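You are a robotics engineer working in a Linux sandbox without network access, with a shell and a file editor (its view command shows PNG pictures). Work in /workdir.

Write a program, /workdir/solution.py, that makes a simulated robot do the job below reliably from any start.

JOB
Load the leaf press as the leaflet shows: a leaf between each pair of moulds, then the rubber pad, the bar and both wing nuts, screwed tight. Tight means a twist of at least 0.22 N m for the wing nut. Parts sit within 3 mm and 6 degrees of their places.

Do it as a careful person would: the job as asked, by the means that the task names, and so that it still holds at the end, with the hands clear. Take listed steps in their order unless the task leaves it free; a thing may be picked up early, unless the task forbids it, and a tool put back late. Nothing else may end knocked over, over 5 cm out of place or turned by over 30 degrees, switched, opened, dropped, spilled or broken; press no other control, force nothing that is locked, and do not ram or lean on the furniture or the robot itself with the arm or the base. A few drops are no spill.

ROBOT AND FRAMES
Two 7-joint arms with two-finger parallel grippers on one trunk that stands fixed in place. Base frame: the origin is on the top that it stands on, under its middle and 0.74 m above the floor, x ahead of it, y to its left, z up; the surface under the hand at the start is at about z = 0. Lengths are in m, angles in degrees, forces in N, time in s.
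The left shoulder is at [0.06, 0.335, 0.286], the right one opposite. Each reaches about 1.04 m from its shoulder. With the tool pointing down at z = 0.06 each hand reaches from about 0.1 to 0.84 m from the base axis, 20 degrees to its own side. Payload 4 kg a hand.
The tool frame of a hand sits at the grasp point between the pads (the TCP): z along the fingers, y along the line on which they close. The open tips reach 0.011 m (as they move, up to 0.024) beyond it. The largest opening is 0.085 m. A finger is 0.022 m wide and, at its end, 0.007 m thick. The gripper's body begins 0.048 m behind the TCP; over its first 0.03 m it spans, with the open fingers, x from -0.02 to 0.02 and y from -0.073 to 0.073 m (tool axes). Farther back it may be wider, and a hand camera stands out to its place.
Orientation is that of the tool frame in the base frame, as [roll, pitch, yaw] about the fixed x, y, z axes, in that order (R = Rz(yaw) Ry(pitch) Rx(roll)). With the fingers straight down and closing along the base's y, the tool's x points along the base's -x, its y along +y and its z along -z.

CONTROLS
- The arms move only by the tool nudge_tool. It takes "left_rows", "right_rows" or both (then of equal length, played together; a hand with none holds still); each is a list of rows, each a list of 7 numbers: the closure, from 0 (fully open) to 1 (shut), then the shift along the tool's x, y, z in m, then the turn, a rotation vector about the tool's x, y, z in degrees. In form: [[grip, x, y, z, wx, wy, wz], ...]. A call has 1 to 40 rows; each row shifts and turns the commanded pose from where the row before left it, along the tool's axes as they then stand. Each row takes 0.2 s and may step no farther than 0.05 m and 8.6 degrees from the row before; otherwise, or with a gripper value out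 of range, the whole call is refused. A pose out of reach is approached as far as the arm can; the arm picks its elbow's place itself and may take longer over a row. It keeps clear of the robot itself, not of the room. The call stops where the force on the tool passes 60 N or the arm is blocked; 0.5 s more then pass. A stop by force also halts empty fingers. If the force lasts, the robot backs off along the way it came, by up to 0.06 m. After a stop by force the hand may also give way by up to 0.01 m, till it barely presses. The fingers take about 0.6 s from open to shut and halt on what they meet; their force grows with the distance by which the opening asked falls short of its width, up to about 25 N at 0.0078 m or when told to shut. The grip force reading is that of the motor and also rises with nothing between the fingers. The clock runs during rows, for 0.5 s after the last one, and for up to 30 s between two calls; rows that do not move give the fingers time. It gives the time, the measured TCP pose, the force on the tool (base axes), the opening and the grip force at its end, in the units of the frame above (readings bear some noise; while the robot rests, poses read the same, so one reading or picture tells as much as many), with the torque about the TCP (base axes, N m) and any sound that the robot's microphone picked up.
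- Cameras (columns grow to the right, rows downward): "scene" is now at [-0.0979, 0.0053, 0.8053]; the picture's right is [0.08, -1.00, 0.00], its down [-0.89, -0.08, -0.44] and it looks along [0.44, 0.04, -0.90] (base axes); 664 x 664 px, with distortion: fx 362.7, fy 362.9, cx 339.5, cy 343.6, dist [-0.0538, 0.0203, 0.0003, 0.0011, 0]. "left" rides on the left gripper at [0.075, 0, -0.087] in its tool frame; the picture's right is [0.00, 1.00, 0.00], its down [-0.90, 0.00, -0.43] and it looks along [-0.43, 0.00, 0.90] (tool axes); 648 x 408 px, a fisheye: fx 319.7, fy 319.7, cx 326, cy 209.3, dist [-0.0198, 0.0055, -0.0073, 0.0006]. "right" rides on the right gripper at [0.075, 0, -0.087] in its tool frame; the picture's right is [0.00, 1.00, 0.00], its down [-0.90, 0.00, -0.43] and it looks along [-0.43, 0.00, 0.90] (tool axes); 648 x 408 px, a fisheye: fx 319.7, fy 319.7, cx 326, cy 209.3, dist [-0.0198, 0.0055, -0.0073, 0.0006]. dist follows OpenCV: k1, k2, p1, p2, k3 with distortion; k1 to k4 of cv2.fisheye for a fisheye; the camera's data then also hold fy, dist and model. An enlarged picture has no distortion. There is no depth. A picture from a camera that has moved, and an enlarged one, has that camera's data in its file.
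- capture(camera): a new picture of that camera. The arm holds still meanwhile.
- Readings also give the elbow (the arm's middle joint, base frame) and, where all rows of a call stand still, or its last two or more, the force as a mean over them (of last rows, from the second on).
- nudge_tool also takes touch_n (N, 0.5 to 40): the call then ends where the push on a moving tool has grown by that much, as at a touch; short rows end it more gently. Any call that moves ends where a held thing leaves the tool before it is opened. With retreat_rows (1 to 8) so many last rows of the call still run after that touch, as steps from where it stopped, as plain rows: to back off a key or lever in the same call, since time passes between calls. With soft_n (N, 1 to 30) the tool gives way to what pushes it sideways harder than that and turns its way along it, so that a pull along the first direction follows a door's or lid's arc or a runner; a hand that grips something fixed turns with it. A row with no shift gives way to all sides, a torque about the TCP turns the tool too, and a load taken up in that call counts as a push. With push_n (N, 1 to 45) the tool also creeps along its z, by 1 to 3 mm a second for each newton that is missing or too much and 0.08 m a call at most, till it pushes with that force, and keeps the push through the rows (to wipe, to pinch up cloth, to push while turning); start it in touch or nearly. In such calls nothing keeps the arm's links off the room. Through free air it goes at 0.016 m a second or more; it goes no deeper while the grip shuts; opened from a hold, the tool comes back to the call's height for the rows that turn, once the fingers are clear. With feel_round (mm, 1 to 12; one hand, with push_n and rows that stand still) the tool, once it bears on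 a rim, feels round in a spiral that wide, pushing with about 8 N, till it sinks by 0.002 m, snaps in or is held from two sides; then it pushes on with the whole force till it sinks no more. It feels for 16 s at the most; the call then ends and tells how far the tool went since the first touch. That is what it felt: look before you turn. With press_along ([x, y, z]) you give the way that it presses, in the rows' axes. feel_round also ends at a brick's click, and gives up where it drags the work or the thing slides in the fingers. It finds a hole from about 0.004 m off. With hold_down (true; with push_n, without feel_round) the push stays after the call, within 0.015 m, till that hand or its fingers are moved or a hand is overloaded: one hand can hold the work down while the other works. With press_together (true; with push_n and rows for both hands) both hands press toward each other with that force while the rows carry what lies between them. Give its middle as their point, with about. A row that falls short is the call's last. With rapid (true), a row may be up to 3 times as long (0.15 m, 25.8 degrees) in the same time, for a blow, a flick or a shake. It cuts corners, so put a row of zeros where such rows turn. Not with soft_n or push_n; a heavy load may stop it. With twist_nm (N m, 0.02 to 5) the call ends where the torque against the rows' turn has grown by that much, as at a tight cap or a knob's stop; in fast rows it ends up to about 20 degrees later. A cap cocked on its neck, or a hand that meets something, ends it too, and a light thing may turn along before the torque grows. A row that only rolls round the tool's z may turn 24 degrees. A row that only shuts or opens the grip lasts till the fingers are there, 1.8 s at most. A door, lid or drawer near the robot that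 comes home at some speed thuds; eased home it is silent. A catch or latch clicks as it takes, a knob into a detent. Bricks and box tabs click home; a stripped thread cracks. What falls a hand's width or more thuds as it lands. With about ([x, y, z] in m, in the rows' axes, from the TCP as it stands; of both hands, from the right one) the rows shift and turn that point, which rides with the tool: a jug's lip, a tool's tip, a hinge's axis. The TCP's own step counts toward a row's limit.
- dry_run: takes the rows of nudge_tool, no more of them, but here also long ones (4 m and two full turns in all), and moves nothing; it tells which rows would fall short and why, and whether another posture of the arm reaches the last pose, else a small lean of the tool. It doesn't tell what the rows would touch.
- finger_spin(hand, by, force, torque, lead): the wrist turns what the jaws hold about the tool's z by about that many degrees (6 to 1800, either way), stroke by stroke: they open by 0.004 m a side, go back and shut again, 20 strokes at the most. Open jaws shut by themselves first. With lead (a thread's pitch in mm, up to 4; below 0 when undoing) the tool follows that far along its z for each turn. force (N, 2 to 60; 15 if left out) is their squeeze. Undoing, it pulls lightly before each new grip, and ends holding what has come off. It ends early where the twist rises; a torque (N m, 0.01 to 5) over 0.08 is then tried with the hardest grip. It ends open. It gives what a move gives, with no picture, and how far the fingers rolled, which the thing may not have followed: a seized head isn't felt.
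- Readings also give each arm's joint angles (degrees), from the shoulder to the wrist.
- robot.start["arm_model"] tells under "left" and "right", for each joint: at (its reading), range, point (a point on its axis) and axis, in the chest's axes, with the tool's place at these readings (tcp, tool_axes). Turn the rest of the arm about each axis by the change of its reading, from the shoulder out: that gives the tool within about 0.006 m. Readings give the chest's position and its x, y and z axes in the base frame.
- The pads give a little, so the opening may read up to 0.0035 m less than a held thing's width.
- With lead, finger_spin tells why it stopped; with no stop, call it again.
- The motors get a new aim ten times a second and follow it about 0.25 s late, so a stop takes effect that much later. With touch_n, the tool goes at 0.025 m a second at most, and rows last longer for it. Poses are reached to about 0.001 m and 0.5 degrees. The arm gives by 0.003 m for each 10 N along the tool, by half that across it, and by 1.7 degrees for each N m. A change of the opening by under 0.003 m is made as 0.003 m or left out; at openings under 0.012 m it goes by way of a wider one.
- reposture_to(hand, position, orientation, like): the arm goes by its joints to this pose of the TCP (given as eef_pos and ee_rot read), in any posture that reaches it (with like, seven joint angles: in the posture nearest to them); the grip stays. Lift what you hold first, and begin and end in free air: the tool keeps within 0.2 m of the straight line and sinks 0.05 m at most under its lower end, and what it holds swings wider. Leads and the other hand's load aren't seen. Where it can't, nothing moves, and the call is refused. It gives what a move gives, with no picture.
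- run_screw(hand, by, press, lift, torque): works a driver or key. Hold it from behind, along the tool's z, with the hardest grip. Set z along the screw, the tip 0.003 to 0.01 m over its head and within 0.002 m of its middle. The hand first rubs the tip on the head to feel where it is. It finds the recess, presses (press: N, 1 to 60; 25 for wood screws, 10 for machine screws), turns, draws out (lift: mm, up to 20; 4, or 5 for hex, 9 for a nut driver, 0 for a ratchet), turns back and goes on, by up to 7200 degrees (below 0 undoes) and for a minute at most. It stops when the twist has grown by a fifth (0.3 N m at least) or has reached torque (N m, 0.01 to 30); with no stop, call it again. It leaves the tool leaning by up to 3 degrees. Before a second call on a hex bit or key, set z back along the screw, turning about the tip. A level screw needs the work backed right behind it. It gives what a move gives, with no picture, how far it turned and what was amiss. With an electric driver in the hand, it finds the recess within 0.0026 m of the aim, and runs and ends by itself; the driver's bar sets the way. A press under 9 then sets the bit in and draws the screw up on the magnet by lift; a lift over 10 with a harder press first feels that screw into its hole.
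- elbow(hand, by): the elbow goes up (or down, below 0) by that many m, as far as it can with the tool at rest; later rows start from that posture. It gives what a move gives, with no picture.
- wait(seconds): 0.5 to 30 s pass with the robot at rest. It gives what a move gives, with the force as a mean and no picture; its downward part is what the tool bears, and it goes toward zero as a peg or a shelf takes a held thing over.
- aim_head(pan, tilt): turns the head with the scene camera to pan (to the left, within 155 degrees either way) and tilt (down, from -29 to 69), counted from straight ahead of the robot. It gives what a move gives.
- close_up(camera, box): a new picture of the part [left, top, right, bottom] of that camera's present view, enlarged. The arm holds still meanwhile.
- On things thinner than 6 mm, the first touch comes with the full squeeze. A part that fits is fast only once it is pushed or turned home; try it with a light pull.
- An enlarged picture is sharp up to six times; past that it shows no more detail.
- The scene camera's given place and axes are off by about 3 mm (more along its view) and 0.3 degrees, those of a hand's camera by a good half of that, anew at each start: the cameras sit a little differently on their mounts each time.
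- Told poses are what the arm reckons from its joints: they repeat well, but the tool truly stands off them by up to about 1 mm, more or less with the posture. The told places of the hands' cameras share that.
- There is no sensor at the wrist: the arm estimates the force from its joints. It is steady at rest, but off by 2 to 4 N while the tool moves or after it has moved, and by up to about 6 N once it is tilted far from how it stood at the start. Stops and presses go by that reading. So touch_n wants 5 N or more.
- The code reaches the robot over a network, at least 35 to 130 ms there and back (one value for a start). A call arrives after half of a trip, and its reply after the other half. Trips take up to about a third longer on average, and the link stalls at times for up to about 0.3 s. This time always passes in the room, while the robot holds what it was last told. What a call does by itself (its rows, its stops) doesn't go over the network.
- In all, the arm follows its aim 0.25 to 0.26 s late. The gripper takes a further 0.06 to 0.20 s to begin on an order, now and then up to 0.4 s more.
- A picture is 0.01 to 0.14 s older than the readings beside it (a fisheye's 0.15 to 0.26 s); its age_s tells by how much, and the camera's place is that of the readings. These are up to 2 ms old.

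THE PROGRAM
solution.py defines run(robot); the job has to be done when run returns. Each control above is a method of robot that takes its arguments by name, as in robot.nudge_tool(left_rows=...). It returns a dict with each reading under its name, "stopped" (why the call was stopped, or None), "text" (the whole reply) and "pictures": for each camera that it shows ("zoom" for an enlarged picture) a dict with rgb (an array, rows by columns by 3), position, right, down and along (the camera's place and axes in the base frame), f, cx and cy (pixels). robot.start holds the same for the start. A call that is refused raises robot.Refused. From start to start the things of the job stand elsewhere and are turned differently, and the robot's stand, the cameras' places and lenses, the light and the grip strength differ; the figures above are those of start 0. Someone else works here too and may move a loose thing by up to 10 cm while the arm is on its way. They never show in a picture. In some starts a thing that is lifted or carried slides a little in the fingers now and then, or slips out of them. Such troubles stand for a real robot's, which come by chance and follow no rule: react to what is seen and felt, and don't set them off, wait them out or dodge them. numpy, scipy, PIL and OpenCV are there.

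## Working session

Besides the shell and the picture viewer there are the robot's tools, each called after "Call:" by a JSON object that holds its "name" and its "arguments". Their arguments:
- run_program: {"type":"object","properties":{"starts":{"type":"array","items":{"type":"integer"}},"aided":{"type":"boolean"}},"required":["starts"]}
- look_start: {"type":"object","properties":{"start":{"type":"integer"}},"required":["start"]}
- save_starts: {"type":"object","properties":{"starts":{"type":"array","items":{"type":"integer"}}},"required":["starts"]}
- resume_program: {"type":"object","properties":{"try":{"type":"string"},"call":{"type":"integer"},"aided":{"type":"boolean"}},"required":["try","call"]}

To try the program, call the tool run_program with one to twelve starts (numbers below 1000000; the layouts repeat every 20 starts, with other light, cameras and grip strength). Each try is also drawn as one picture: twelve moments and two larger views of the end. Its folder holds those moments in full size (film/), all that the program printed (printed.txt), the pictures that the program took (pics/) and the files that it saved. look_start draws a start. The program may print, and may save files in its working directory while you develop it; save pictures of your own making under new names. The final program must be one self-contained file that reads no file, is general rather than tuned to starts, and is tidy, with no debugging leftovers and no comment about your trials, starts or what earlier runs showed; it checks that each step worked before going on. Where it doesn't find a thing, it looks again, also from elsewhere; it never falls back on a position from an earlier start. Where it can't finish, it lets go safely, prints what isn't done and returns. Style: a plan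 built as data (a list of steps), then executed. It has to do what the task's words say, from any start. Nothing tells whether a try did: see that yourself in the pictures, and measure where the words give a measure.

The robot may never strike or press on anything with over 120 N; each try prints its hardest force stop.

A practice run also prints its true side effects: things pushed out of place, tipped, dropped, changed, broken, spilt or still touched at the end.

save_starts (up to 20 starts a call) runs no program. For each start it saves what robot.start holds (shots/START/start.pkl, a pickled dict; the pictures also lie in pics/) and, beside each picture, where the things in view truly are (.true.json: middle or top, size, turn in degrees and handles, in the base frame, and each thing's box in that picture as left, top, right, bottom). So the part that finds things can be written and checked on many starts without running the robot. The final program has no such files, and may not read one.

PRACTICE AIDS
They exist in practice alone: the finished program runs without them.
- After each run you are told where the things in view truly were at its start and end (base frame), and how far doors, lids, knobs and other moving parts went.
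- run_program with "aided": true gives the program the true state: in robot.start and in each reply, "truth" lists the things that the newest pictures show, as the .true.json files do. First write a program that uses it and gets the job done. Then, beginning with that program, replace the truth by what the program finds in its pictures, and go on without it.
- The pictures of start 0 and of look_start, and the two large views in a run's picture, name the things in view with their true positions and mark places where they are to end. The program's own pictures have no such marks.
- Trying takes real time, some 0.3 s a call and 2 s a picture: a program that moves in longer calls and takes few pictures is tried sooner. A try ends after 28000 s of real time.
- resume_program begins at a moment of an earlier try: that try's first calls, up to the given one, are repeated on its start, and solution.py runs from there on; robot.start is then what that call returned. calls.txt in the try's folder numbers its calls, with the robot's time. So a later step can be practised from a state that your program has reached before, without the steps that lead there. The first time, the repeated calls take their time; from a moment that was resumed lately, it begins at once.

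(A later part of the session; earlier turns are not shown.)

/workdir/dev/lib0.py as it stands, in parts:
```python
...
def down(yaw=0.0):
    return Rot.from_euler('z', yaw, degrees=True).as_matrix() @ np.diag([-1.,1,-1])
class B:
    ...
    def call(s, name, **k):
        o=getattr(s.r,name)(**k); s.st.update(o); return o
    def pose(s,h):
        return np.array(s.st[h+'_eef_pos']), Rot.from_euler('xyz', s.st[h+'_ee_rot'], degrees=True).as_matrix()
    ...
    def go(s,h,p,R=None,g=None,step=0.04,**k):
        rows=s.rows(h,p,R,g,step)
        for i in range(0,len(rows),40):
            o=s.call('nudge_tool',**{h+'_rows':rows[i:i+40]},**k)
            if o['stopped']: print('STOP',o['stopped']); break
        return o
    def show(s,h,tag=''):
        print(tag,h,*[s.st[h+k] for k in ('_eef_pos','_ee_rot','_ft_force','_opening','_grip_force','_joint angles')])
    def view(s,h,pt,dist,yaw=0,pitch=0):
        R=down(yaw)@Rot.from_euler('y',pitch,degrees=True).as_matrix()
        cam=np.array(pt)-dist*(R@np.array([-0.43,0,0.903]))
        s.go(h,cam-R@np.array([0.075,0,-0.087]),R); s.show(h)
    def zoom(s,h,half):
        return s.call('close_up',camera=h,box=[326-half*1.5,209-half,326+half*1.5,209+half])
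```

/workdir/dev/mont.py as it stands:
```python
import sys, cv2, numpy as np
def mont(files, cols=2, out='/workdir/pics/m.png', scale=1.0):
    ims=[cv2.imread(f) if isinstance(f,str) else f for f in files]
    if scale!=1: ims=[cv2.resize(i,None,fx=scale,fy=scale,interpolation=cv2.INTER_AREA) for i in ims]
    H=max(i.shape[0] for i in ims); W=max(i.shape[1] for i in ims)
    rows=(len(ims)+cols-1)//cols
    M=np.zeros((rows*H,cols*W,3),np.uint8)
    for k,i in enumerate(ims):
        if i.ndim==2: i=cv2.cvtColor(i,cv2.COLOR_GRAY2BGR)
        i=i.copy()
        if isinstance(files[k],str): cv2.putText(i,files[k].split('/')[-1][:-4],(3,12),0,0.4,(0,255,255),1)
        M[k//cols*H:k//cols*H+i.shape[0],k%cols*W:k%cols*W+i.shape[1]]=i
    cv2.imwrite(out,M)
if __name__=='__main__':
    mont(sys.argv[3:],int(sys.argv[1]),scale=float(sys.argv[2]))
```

View /workdir/pics/m.png

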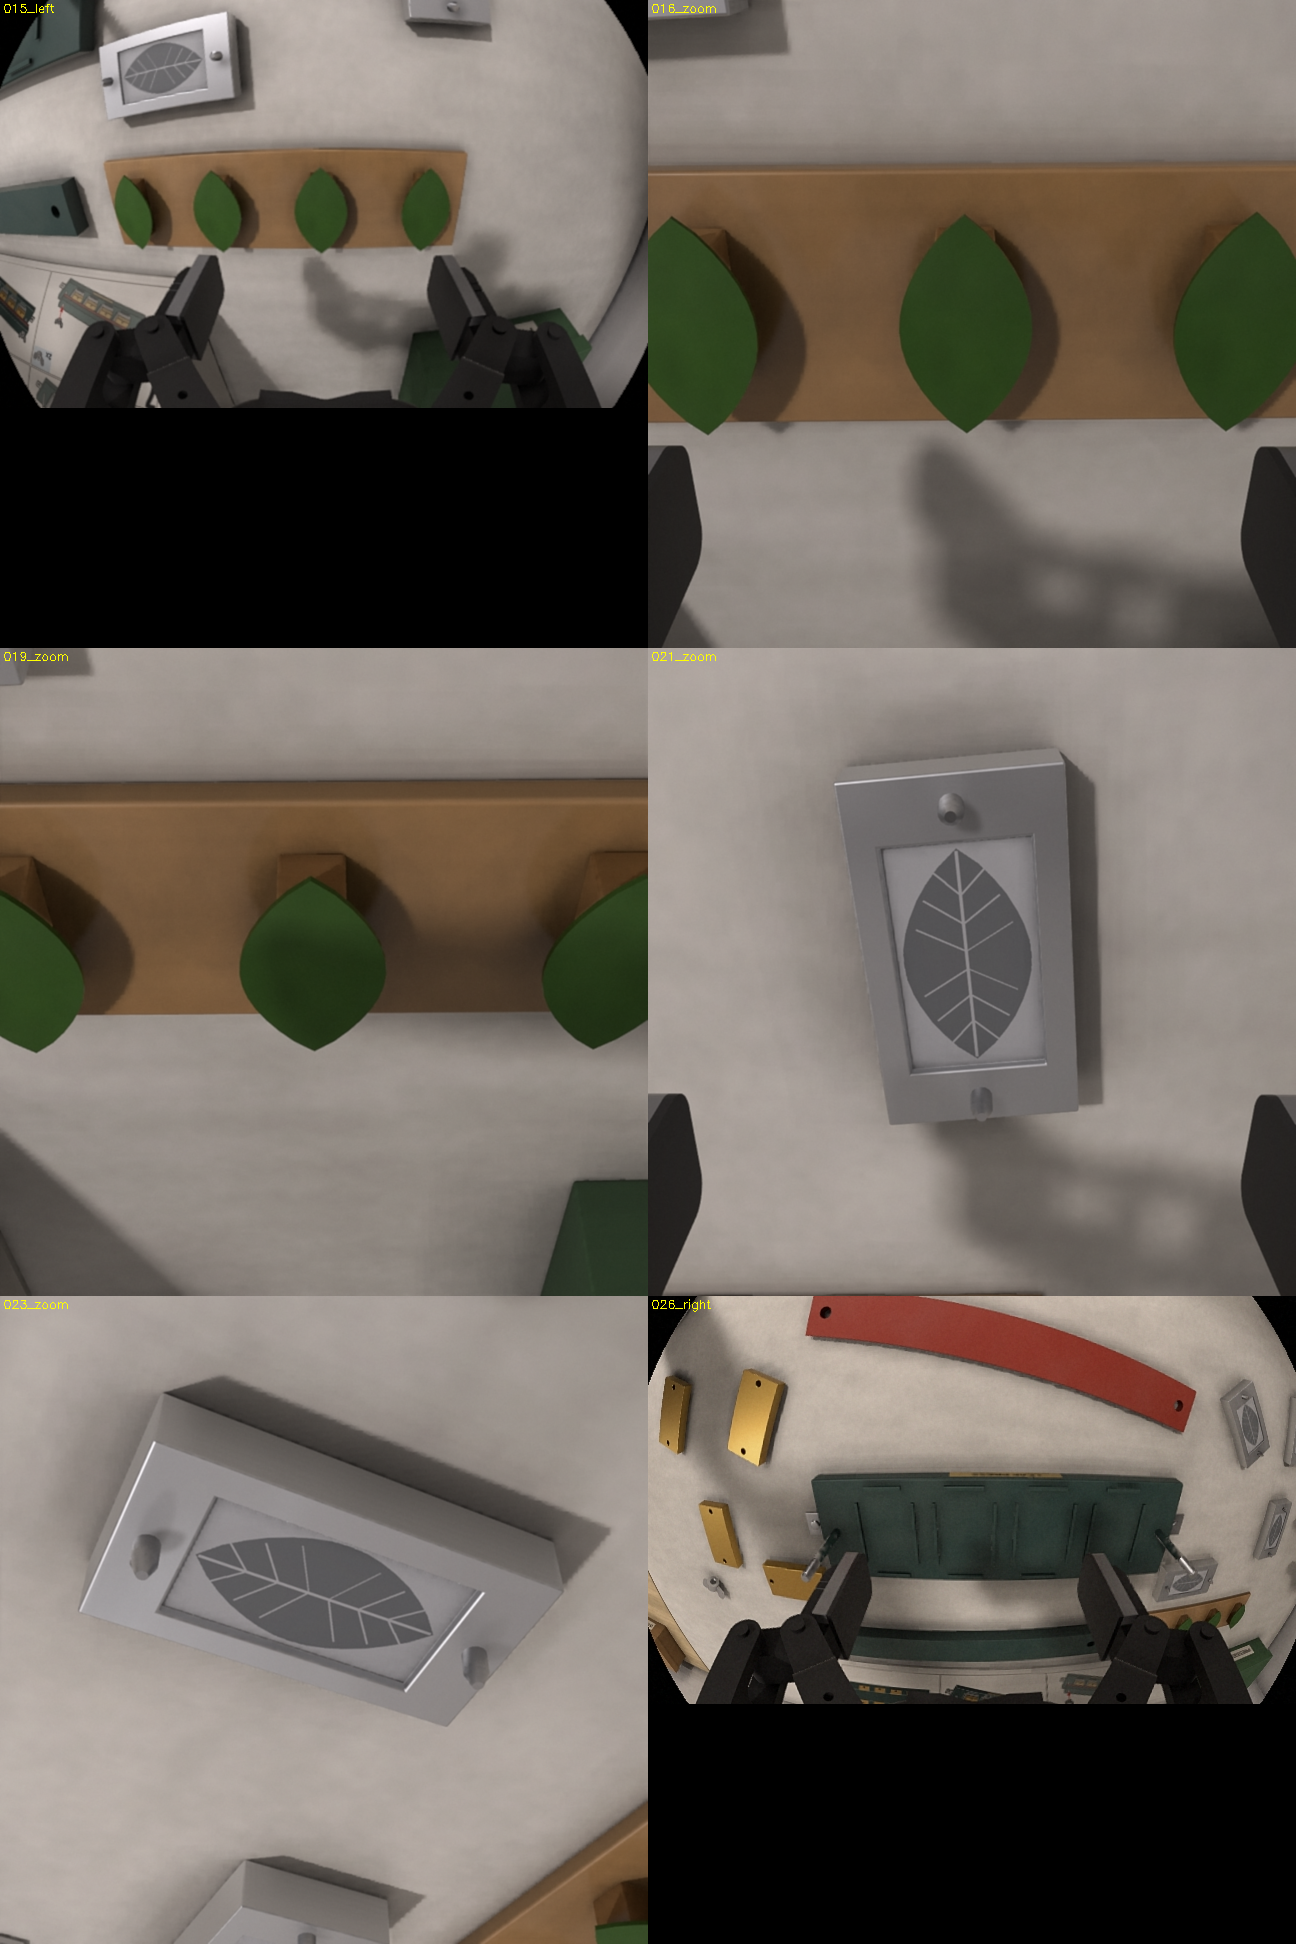

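```bash
cd /workdir; python3 dev/mont.py 3 0.8 $(ls runs/003_start0/pics/*.png | tail -n 6)
```

```text
(no output)
```

View /workdir/pics/m.png

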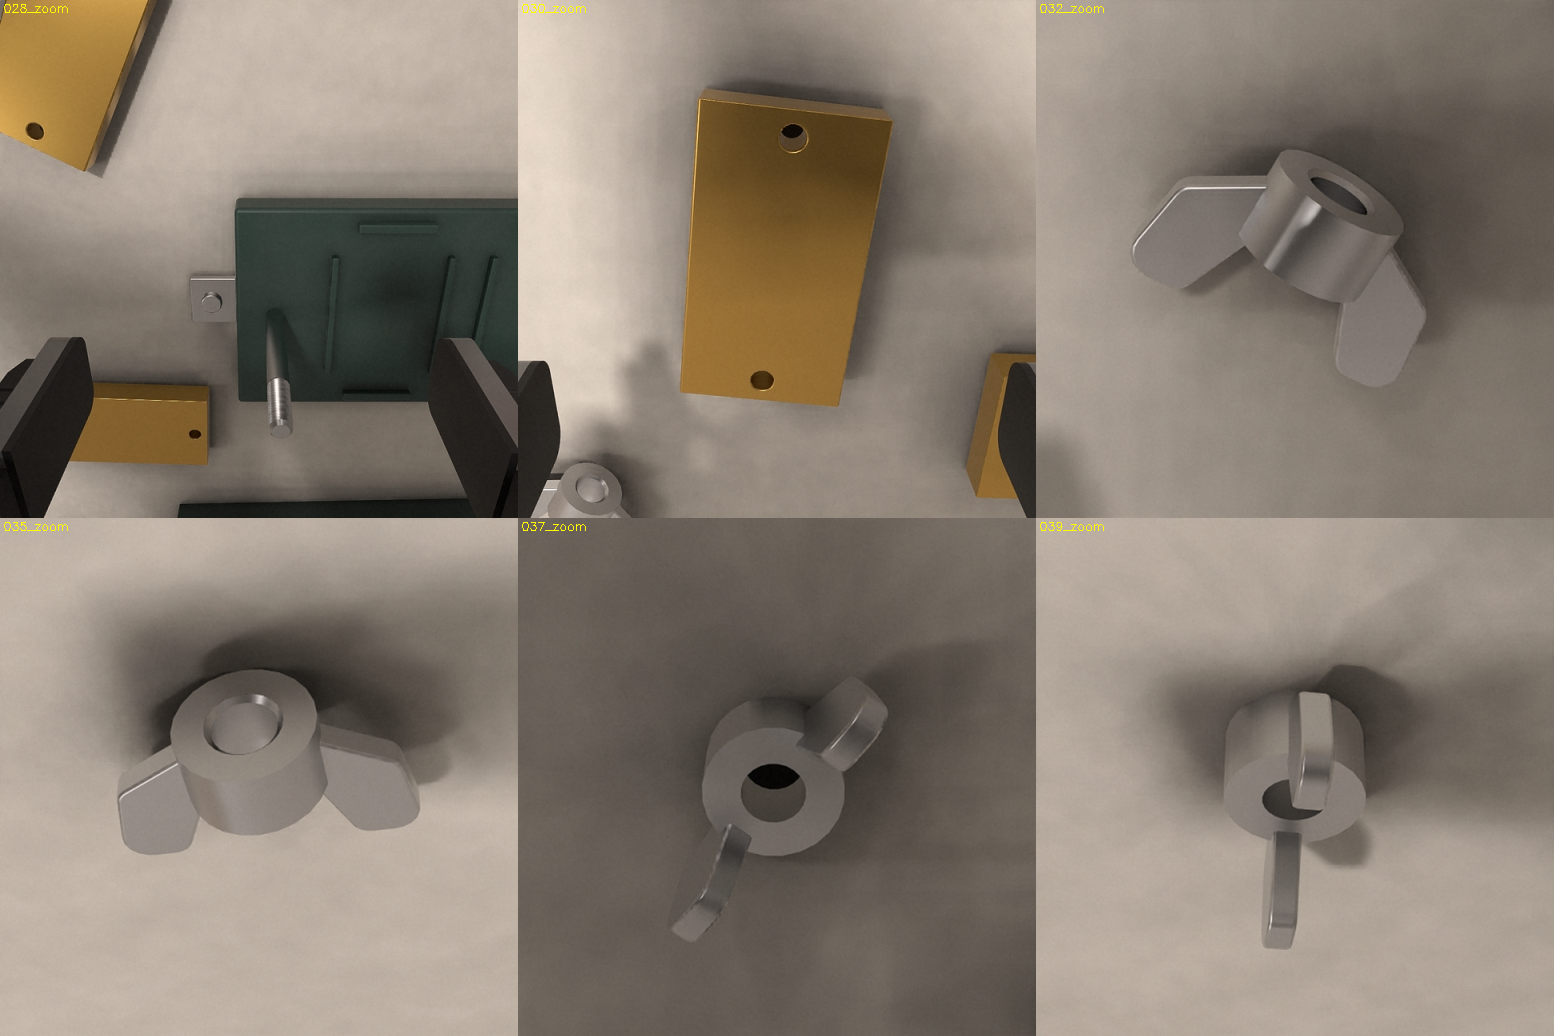

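```bash
cd /workdir; cat > dev/cam0.py <<'EOF'
import json, numpy as np, cv2
class Cam:
    def __init__(s,d):
        if isinstance(d,str):
            f=d; d=json.load(open(f+'.json')); d['rgb']=cv2.imread(f+'.png')[...,::-1]
        s.d=d; s.rgb=d['rgb']; s.p=np.array(d['position']); R=np.array([d['right'],d['down'],d['along']]).T
        u,_,v=np.linalg.svd(R); s.R=u@v
        s.f=d['f']; s.fy=d.get('fy',s.f); s.c=np.array([d['cx'],d['cy']]); s.model=d.get('model'); s.k=d.get('dist')
    def proj(s,P):
        q=(np.asarray(P,float)-s.p)@s.R; x=q[...,:2]/q[...,2:]
        if s.model=='fisheye':
            r=np.linalg.norm(q[...,:2],axis=-1,keepdims=True); t=np.arctan2(r,q[...,2:]); k=s.k
            x=q[...,:2]/np.maximum(r,1e-9)*t*(1+k[0]*t**2+k[1]*t**4+k[2]*t**6+k[3]*t**8)
        elif s.model=='radial':
            k=s.k; r2=(x**2).sum(-1); a,b=x[...,0],x[...,1]; g=1+k[0]*r2+k[1]*r2**2+k[4]*r2**3
            x=np.stack([a*g+2*k[2]*a*b+k[3]*(r2+2*a*a), b*g+k[2]*(r2+2*b*b)+2*k[3]*a*b],-1)
        return x*[s.f,s.fy]+s.c
    def ray(s,uv):
        x=(np.asarray(uv,float)-s.c)/[s.f,s.fy]
        return np.concatenate([x,np.ones(x.shape[:-1]+(1,))],-1)@s.R.T
    def hit(s,uv,z):
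        d=s.ray(uv); return s.p+d*((z-s.p[2])/d[...,2:])
    def ortho(s,c,z,half,res,yaw=0):
        a=np.arange(-half[0],half[0],res); b=np.arange(-half[1],half[1],res)
        A,B=np.meshgrid(a,b); t=np.radians(yaw)
        ex=np.array([np.cos(t),np.sin(t),0]); ey=np.array([-np.sin(t),np.cos(t),0])
        P=np.array([c[0],c[1],z])-B[...,None]*ex-A[...,None]*ey
        uv=s.proj(P).astype(np.float32)
        return cv2.remap(np.ascontiguousarray(s.rgb),uv[...,0],uv[...,1],cv2.INTER_LINEAR)
def tri(*obs):
    A=np.zeros((3,3)); b=np.zeros(3)
    for c,uv in obs:
        d=c.ray(uv); d/=np.linalg.norm(d); M=np.eye(3)-np.outer(d,d); A+=M; b+=M@c.p
    return np.linalg.solve(A,b)
EOF
cat > /tmp/a.py <<'EOF'
import sys; sys.path.insert(0,'dev')
from cam0 import *
np.set_printoptions(precision=1,suppress=True)
D='runs/003_start0/pics/'
a=Cam(D+'021_zoom'); b=Cam(D+'023_zoom')
A=[(187,135),(417,114),(431,462),(242,476)]; Bq=[(80,315),(155,144),(563,296),(447,429)]
for p,q in zip(A,Bq): print(tri((a,p),(b,q))*1000)
for z in (0.012,0.013,0.014,0.015,0.016):
    P=a.hit(A,z); print(z,np.linalg.norm(P-np.roll(P,1,0),axis=1)*1000, P.mean(0)*1000)
print('pocket')
for p,q in zip([(228,200),(386,187),(398,418),(260,428)],[(155,315),(215,200),(484,296),(405,395)]): print(tri((a,p),(b,q))*1000)
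print('pin',tri((a,(302,168)),(b,(142,277)))*1000,tri((a,(334,468)),(b,(478,388)))*1000)
print('bottom',tri((a,(411,100)),(b,(163,97)))*1000)
print('floor leaf tips',tri((a,(308,201)),(b,(197,259)))*1000,tri((a,(329,409)),(b,(432,338)))*1000)
EOF
python3 /tmp/a.py
```

```text
[309.  361.7  14.3]
[305.3 404.3  14. ]
[382.4 411.2  15.1]
[386.5 368.5  14.4]
0.012 [78.9 43.5 78.9 43.7] [347.2 386.4  12. ]
0.013 [78.4 43.2 78.4 43.4] [346.8 386.5  13. ]
0.014 [77.9 42.9 77.9 43.1] [346.3 386.5  14. ]
0.015 [77.3 42.6 77.4 42.8] [345.8 386.5  15. ]
0.016 [76.8 42.3 76.8 42.5] [345.4 386.5  16. ]
pocket
[321.2 368.7  14.4]
[318.8 399.   14.4]
[370.9 403.4  14.3]
[373.4 373.1  14.4]
pin [313.2 383.2  21.7] [378.5 389.3  22.4]
bottom [305.1 404.5   1. ]
floor leaf tips [322.2 384.1  12.8] [369.6 388.3  12.9]
```

```bash
cd /workdir; cat > dev/e2.py <<'EOF'
def run(robot):
    b=B(robot)
    for yaw,y in ((0,0.0),(0,-0.11),(0,0.11),(60,-0.11),(-60,-0.11),(60,0.11),(90,0.0)):
        b.view('right',[0.31,y,0.03],0.22,yaw=yaw,pitch=10 if yaw==0 else 0); b.zoom('right',90)
    b.view('right',[0.31,-0.13,0.05],0.22,yaw=20,pitch=-35); b.zoom('right',50)
    b.view('right',[0.494,-0.15,0.016],0.18); b.zoom('right',60)
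    b.view('right',[0.16,-0.11,0.009],0.18,yaw=90); b.zoom('right',60)
    b.go('right',[0.35,-0.25,0.15],down(90),g=0.4)
    b.call('aim_head',pan=-25,tilt=50)
    b.go('right',[0.35,-0.1,0.3],down(0)@Rot.from_euler('y',-30,degrees=True).as_matrix(),g=0.4)
    b.go('left',[0.35,0.2,0.3],down(-90)@Rot.from_euler('y',-60,degrees=True).as_matrix(),g=0.4)
    b.go('right',[0.35,-0.05,0.25],down(-90),g=0.4)
    b.call('capture',camera='left'); b.show('left'); b.show('right')
    b.call('close_up',camera='left',box=[126,0,526,400])
EOF
cat dev/lib0.py dev/e2.py > solution.py
```

```text
(no output)
```

Call:
{"name": "run_program", "arguments": {"starts": [0]}}

```text
start 0: the program ran to its end; ended at 37 s after 27 calls; force stops 0; side effects: none; picture: runs/004_start0/film.png
truly, at the start (base frame, m): lower mould middle [0.224, 0.271, 0.011], turned -52.0 degrees; leaf blank middle [0.488, 0.383, 0.019], turned -89.0 degrees; upper mould middle [0.229, -0.201, 0.006], turned -118.0 degrees; lower mould middle [0.215, 0.387, 0.011], turned -84.0 degrees; leaf blank middle [0.488, 0.327, 0.019], turned -89.0 degrees; upper mould middle [0.206, -0.334, 0.006], turned -117.0 degrees; lower mould middle [0.409, 0.244, 0.011], turned 3.0 degrees; leaf blank middle [0.489, 0.271, 0.019], turned -89.0 degrees; upper mould middle [0.411, -0.197, 0.006], turned 178.0 degrees; lower mould middle [0.347, 0.387, 0.011], turned -85.0 degrees; leaf blank middle [0.489, 0.215, 0.019], turned -89.0 degrees; upper mould middle [0.355, -0.298, 0.006], turned -96.0 degrees; rubber pad middle [0.185, 0.028, 0.005], turned -104.0 degrees; press bar middle [0.494, -0.012, 0.008], turned -88.0 degrees; wing nut middle [0.516, -0.23, 0.012], turned -37.0 degrees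; wing nut middle [0.44, -0.359, 0.01], turned 61.0 degrees
truly, at the end (base frame, m): lower mould middle [0.224, 0.271, 0.011], turned -52.0 degrees; leaf blank middle [0.488, 0.383, 0.019], turned -89.0 degrees; upper mould middle [0.229, -0.201, 0.006], turned -118.0 degrees; lower mould middle [0.215, 0.387, 0.011], turned -84.0 degrees; leaf blank middle [0.488, 0.327, 0.019], turned -89.0 degrees; upper mould middle [0.206, -0.334, 0.006], turned -117.0 degrees; lower mould middle [0.409, 0.244, 0.011], turned 3.0 degrees; leaf blank middle [0.489, 0.271, 0.019], turned -89.0 degrees; upper mould middle [0.411, -0.197, 0.006], turned 178.0 degrees; lower mould middle [0.347, 0.387, 0.011], turned -85.0 degrees; leaf blank middle [0.489, 0.215, 0.019], turned -89.0 degrees; upper mould middle [0.355, -0.298, 0.006], turned -96.0 degrees; rubber pad middle [0.185, 0.028, 0.005], turned -104.0 degrees; press bar middle [0.494, -0.012, 0.008], turned -88.0 degrees; wing nut middle [0.516, -0.23, 0.012], turned -37.0 degrees; wing nut middle [0.44, -0.359, 0.01], turned 61.0 degrees
 right [0.3094, 0.0007, 0.1433] [-179.8, -10.1, -180.0] [0.8, -0.7, 1.3] 0.0853 0.1 [45.4, 30.0, -2.8, 100.3, -7.1, 56.9, 136.3]
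 right [0.3101, -0.1106, 0.1427] [179.8, -9.9, -179.9] [0.0, -0.8, 0.8] 0.0853 0.1 [34.5, 22.1, -1.4, 114.5, -6.9, 51.6, 148.9]
 right [0.3102, 0.111, 0.1439] [-179.8, -10.0, -179.9] [0.4, -2.0, -0.7] 0.0853 0.0 [53.9, 39.5, -2.5, 81.6, -7.2, 64.9, 127.6]
 right [0.2995, -0.1276, 0.1401] [-180.0, 0.3, -120.2] [0.4, 0.5, 0.1] 0.0853 0.2 [3.9, 21.8, -45.7, 123.8, 23.0, 42.7, 175.1]
 right [0.3007, -0.0935, 0.1422] [-179.7, 0.0, 119.8] [1.4, -1.1, -0.2] 0.0853 0.0 [29.3, 19.3, -18.7, 119.8, 8.9, 42.5, 66.2]
 right [0.2997, 0.0938, 0.142] [179.9, 0.2, -119.7] [-0.2, -1.1, -0.2] 0.0853 0.1 [33.2, 42.0, -45.7, 91.5, 33.3, 60.6, 152.0]
 right [0.3095, -0.0199, 0.1424] [-179.8, 0.2, -90.2] [1.4, -0.2, -0.3] 0.0853 0.1 [8.7, 42.6, -67.4, 108.6, 45.8, 61.1, 174.4]
 right [0.2636, -0.104, 0.1355] [-174.3, 21.4, -130.9] [-0.2, 0.1, 0.0] 0.0853 0.0 [13.9, 12.0, -48.1, 145.0, 71.8, 19.5, 100.8]
 right [0.4919, -0.1509, 0.0912] [-179.9, -0.1, 179.7] [0.5, -0.3, -1.8] 0.0853 0.0 [-4.5, 44.8, -43.9, 98.3, 37.8, 52.9, 124.8]
 right [0.16, -0.1133, 0.0843] [-179.8, 0.0, -89.7] [0.0, -1.6, 0.2] 0.0853 0.1 [17.1, 35.1, -66.8, 140.2, 56.8, 39.5, 141.1]
 left [0.3496, 0.2, 0.3005] [179.8, 59.9, 90.0] [0.4, 1.0, 1.6] 0.0511 0.1 [-10.5, 15.5, 18.6, 123.7, -53.4, 86.9, -33.6]
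 right [0.3506, -0.0504, 0.25] [-179.9, 0.3, 89.8] [0.6, -1.8, 1.0] 0.0511 0.0 [2.3, 28.3, -61.6, 96.7, 26.1, 71.3, 19.9]
```

```bash
cd /workdir; ls runs/004_start0/pics/*.png | tr '\n' ' '; python3 dev/mont.py 2 1 $(ls runs/004_start0/pics/*.png | tail -n +4 | sed -n '2p;5p;8p;12p')
```

```text
runs/004_start0/pics/000_left.png runs/004_start0/pics/000_right.png runs/004_start0/pics/000_scene.png runs/004_start0/pics/002_zoom.png runs/004_start0/pics/004_zoom.png runs/004_start0/pics/006_zoom.png runs/004_start0/pics/009_zoom.png runs/004_start0/pics/011_zoom.png runs/004_start0/pics/014_zoom.png runs/004_start0/pics/016_zoom.png runs/004_start0/pics/018_zoom.png runs/004_start0/pics/021_zoom.png runs/004_start0/pics/023_zoom.png runs/004_start0/pics/031_left.png runs/004_start0/pics/032_zoom.png 
```

View /workdir/pics/m.png

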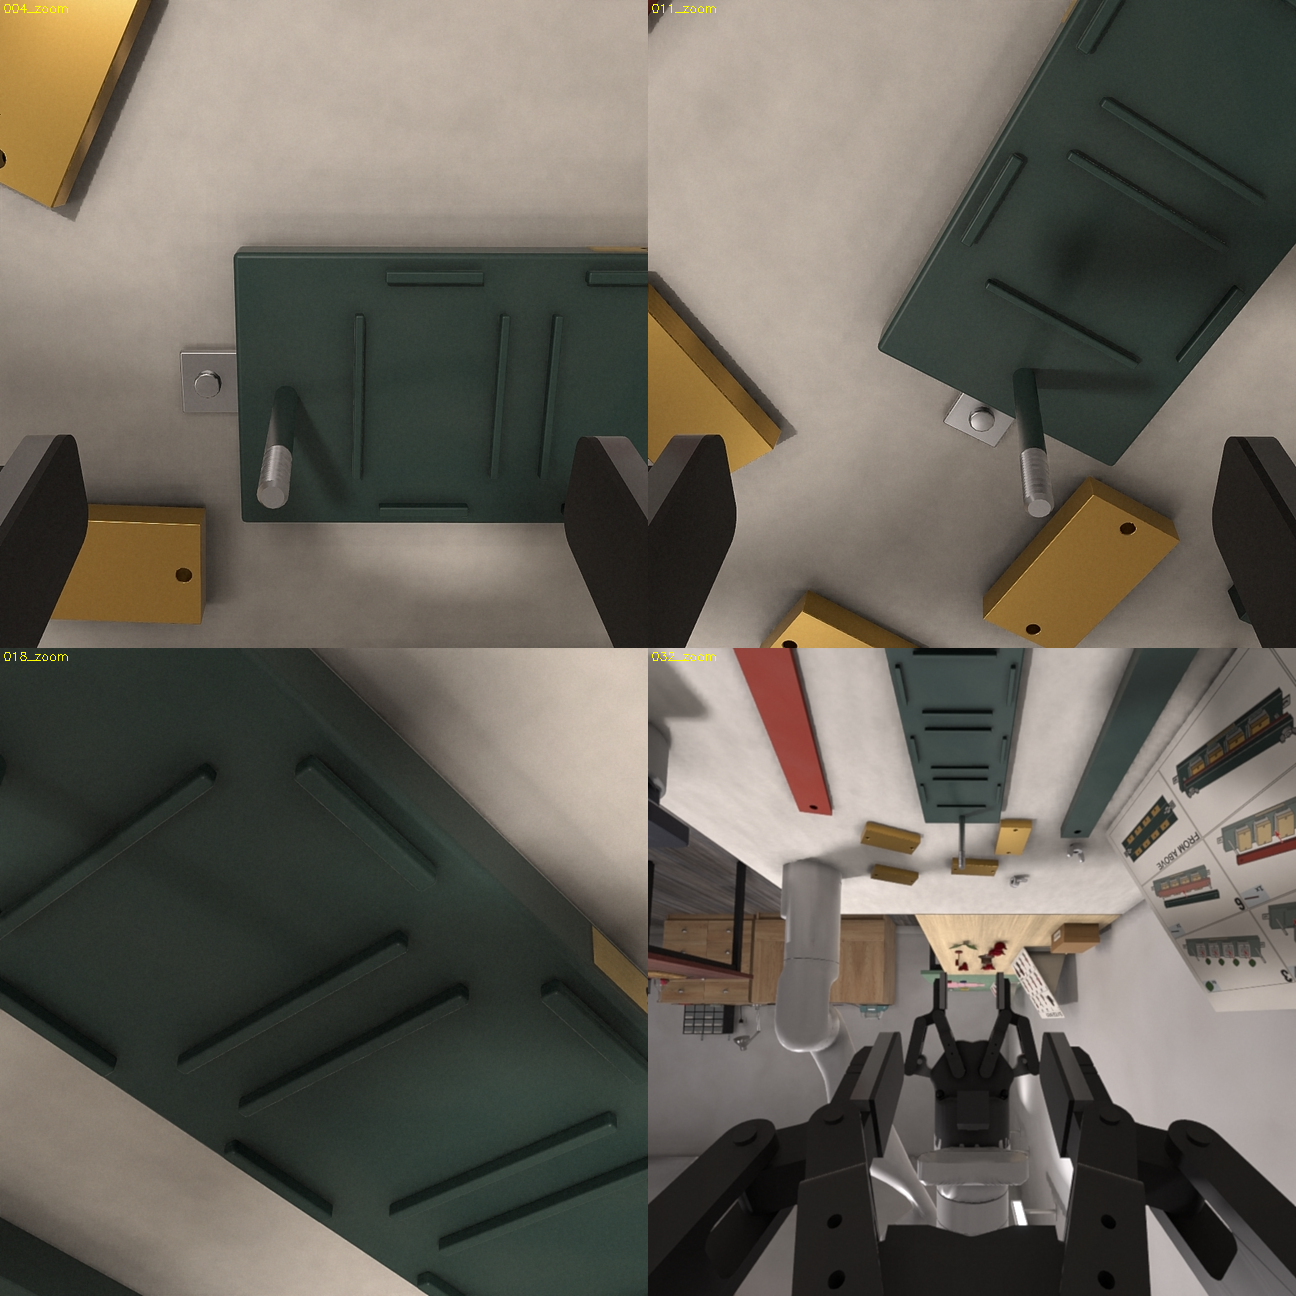

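```bash
cd /workdir; cat > /tmp/a.py <<'EOF'
import sys; sys.path.insert(0,'dev')
from cam0 import *
from mont import mont
np.set_printoptions(precision=1,suppress=True)
D='runs/004_start0/pics/'
a=Cam(D+'004_zoom'); b=Cam(D+'011_zoom')
for n,p,q in [('corner near',(234,255),(230,346)),('corner far',(242,521),(465,465)),('stud top',(272,494),(391,506)),('rib',(360,317),(340,285)),('rib end',(357,478),(489,362)),('rib2',(505,317),(423,155)),('rib2 end',(494,477),(576,248)),('rib3',(558,317),(455,104)),('erib',(386,279),(323,243)),('erib',(484,279),(374,159)),('erib far',(379,510),(533,360)),('erib far',(467,510),(591,292)),('thread start',(277,460),(386,456)),('bolt',(206,385),(333,421))]:
    print(n,tri((a,p),(b,q))*1000)
def grid(im,c,half,res,step=0.01):
    im=im.copy()
    for k in range(-40,41):
        x=int(round((half[0]+k*step)/res)); y=int(round((half[1]+k*step)/res))
        cv2.line(im,(x,0),(x,6 if k%5 else 14),(255,0,0),1); cv2.line(im,(0,y),(6 if k%5 else 14,y),(255,0,0),1)
    return im
ims=[]
for n in ('006','002','004'):
    c=Cam(D+n+'_zoom'); ims.append(c.ortho([0.31,0.0],0.019,(0.2,0.07),0.00025).astype(float))
w=[ (i.sum(-1,keepdims=True)>0)*1.0 for i in ims]
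M=ims[1].copy(); M[:,:600]=ims[0][:,:600]; M[:,1000:]=ims[2][:,1000:]
M=(255*(M/255)**0.6).astype(np.uint8)
g=Cam(D+'032_zoom')
# gripper outline: plane y=-0.0504, spans x (closing) and z
A,Bq=np.meshgrid(np.arange(-0.1,0.1,0.0004),np.arange(-0.04,0.2,0.0004))
P=np.stack([0.3506+A,-0.0504+0.012+0*A,0.25+Bq],-1); uv=g.proj(P).astype(np.float32)
G=grid(cv2.remap(np.ascontiguousarray(g.rgb),uv[...,0],uv[...,1],cv2.INTER_CUBIC),0,(0.1,0.04),0.0004)
G=(255*(G/255)**0.6).astype(np.uint8)
mont([grid(M,0,(0.2,0.07),0.00025)[...,::-1],G[...,::-1]],1)
EOF
python3 /tmp/a.py
```

```text
corner near [ 289.5 -139.1   15.9]
corner far [ 386.8 -139.4   17. ]
stud top [ 337.2 -122.7   86.5]
rib [308.8 -98.3  22.9]
rib end [367.6 -98.3  20.3]
rib2 [309.4 -50.9  21.1]
rib2 end [366.1 -51.1  22.7]
rib3 [309.  -34.2  22.6]
erib [297.5 -89.9  19.1]
erib [296.9 -58.9  22.3]
erib far [380.2 -90.3  20.1]
erib far [378.2 -60.1  24.4]
thread start [ 338.1 -122.8   64.9]
bolt [ 337.2 -151.4    9.6]
```

View /workdir/pics/m.png

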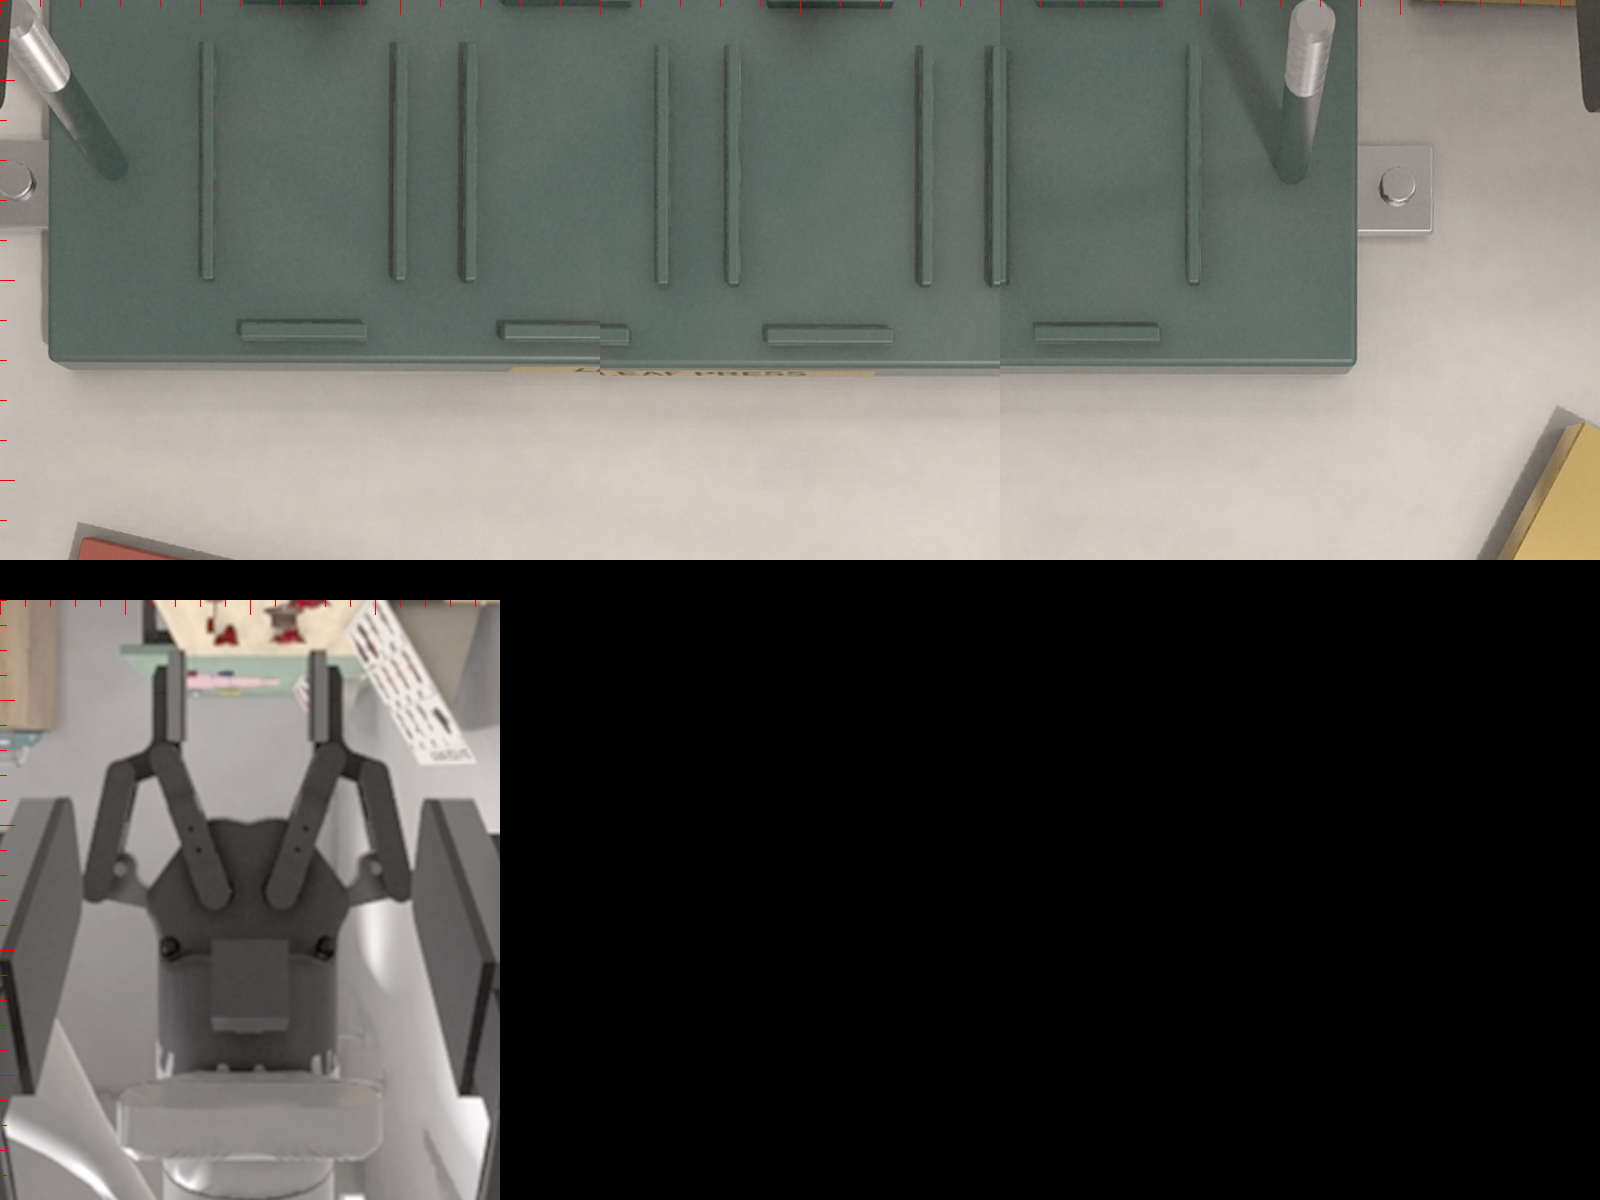

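```bash
cd /workdir
cat > dev/e3.py <<'EOF'
import pickle
def run(robot):
    b=B(robot); T=robot.start['truth']; log=[]
    def rec(tag,h,o):
        p=o['pictures'].get('zoom') or o['pictures'][h]
        log.append(dict(tag=tag,hand=h,pic=p,st={k:v for k,v in b.st.items() if k not in('pictures','truth','text','arm_model')}))
    def things(n): return [t for t in T if t['name']==n]
    def cap(tag,h): rec(tag,h,b.call('capture',camera=h))
    def zoom(tag,h,box): rec(tag,h,b.call('close_up',camera=h,box=box))
    py=things('press bar')[0]['centre'][1]
    b.go('left',[0.29,py+0.3,0.33],down(0)); b.go('right',[0.29,py-0.27,0.33],down(0))
    b.call('aim_head',pan=0,tilt=60)
    cap('scene','scene'); zoom('scene_l','scene',[130,220,390,480]); zoom('scene_r','scene',[300,220,560,480])
    for h in ('left','right'):
        cap('survey',h); zoom('fingers',h,[166,200,486,400])
    b.go('right',[0.45,py-0.27,0.25],down(0)); cap('survey2','right')
    def zoom_at(tag,h,P,half):
        p,R=b.pose(h); q=R.T@(np.array(P)-p)-[0.075,0,-0.087]
        x,y,z=q[1],-0.903*q[0]-0.43*q[2],-0.43*q[0]+0.903*q[2]
        r=np.hypot(x,y); t=np.arctan2(r,z); u,v=326+319.7*t*x/r,209+319.7*t*y/r
        w=319.7*half/np.linalg.norm(q)
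        zoom(tag,h,[max(0,u-w),max(0,v-w),min(648,u+w),min(408,v+w)])
    for t in things('wing nut'):
        c=t['centre']; b.go('right',[c[0]+0.05,c[1],0.09],down(0)); zoom_at('nut','right',c,0.04)
    for h,n in (('right','upper mould'),('left','lower mould'),('left','leaf blank')):
        for t in things(n)[2:]:
            c=t['centre']; y=(t['yaw']+(90 if n=='leaf blank' else 0))
            y=(y+90)%180-90
            if h=='right' and y>20: y-=180
            if h=='left' and y<-20 : y+=180
            p,R=b.pose(h)
            if abs(y)>80: b.go(h,[c[0],c[1],0.12],down(y/2))
            b.go(h,[c[0],c[1],0.085],down(y)); zoom_at(n,h,c,0.06)
            if abs(y)>80: b.go(h,[c[0],c[1],0.12],down(y/2))
            b.go(h,[c[0],c[1],0.12],down(0))
    pickle.dump(dict(log=log,truth=T),open('data.pkl','wb'))
EOF
cat dev/lib0.py dev/e3.py > solution.py
```

```text
(no output)
```

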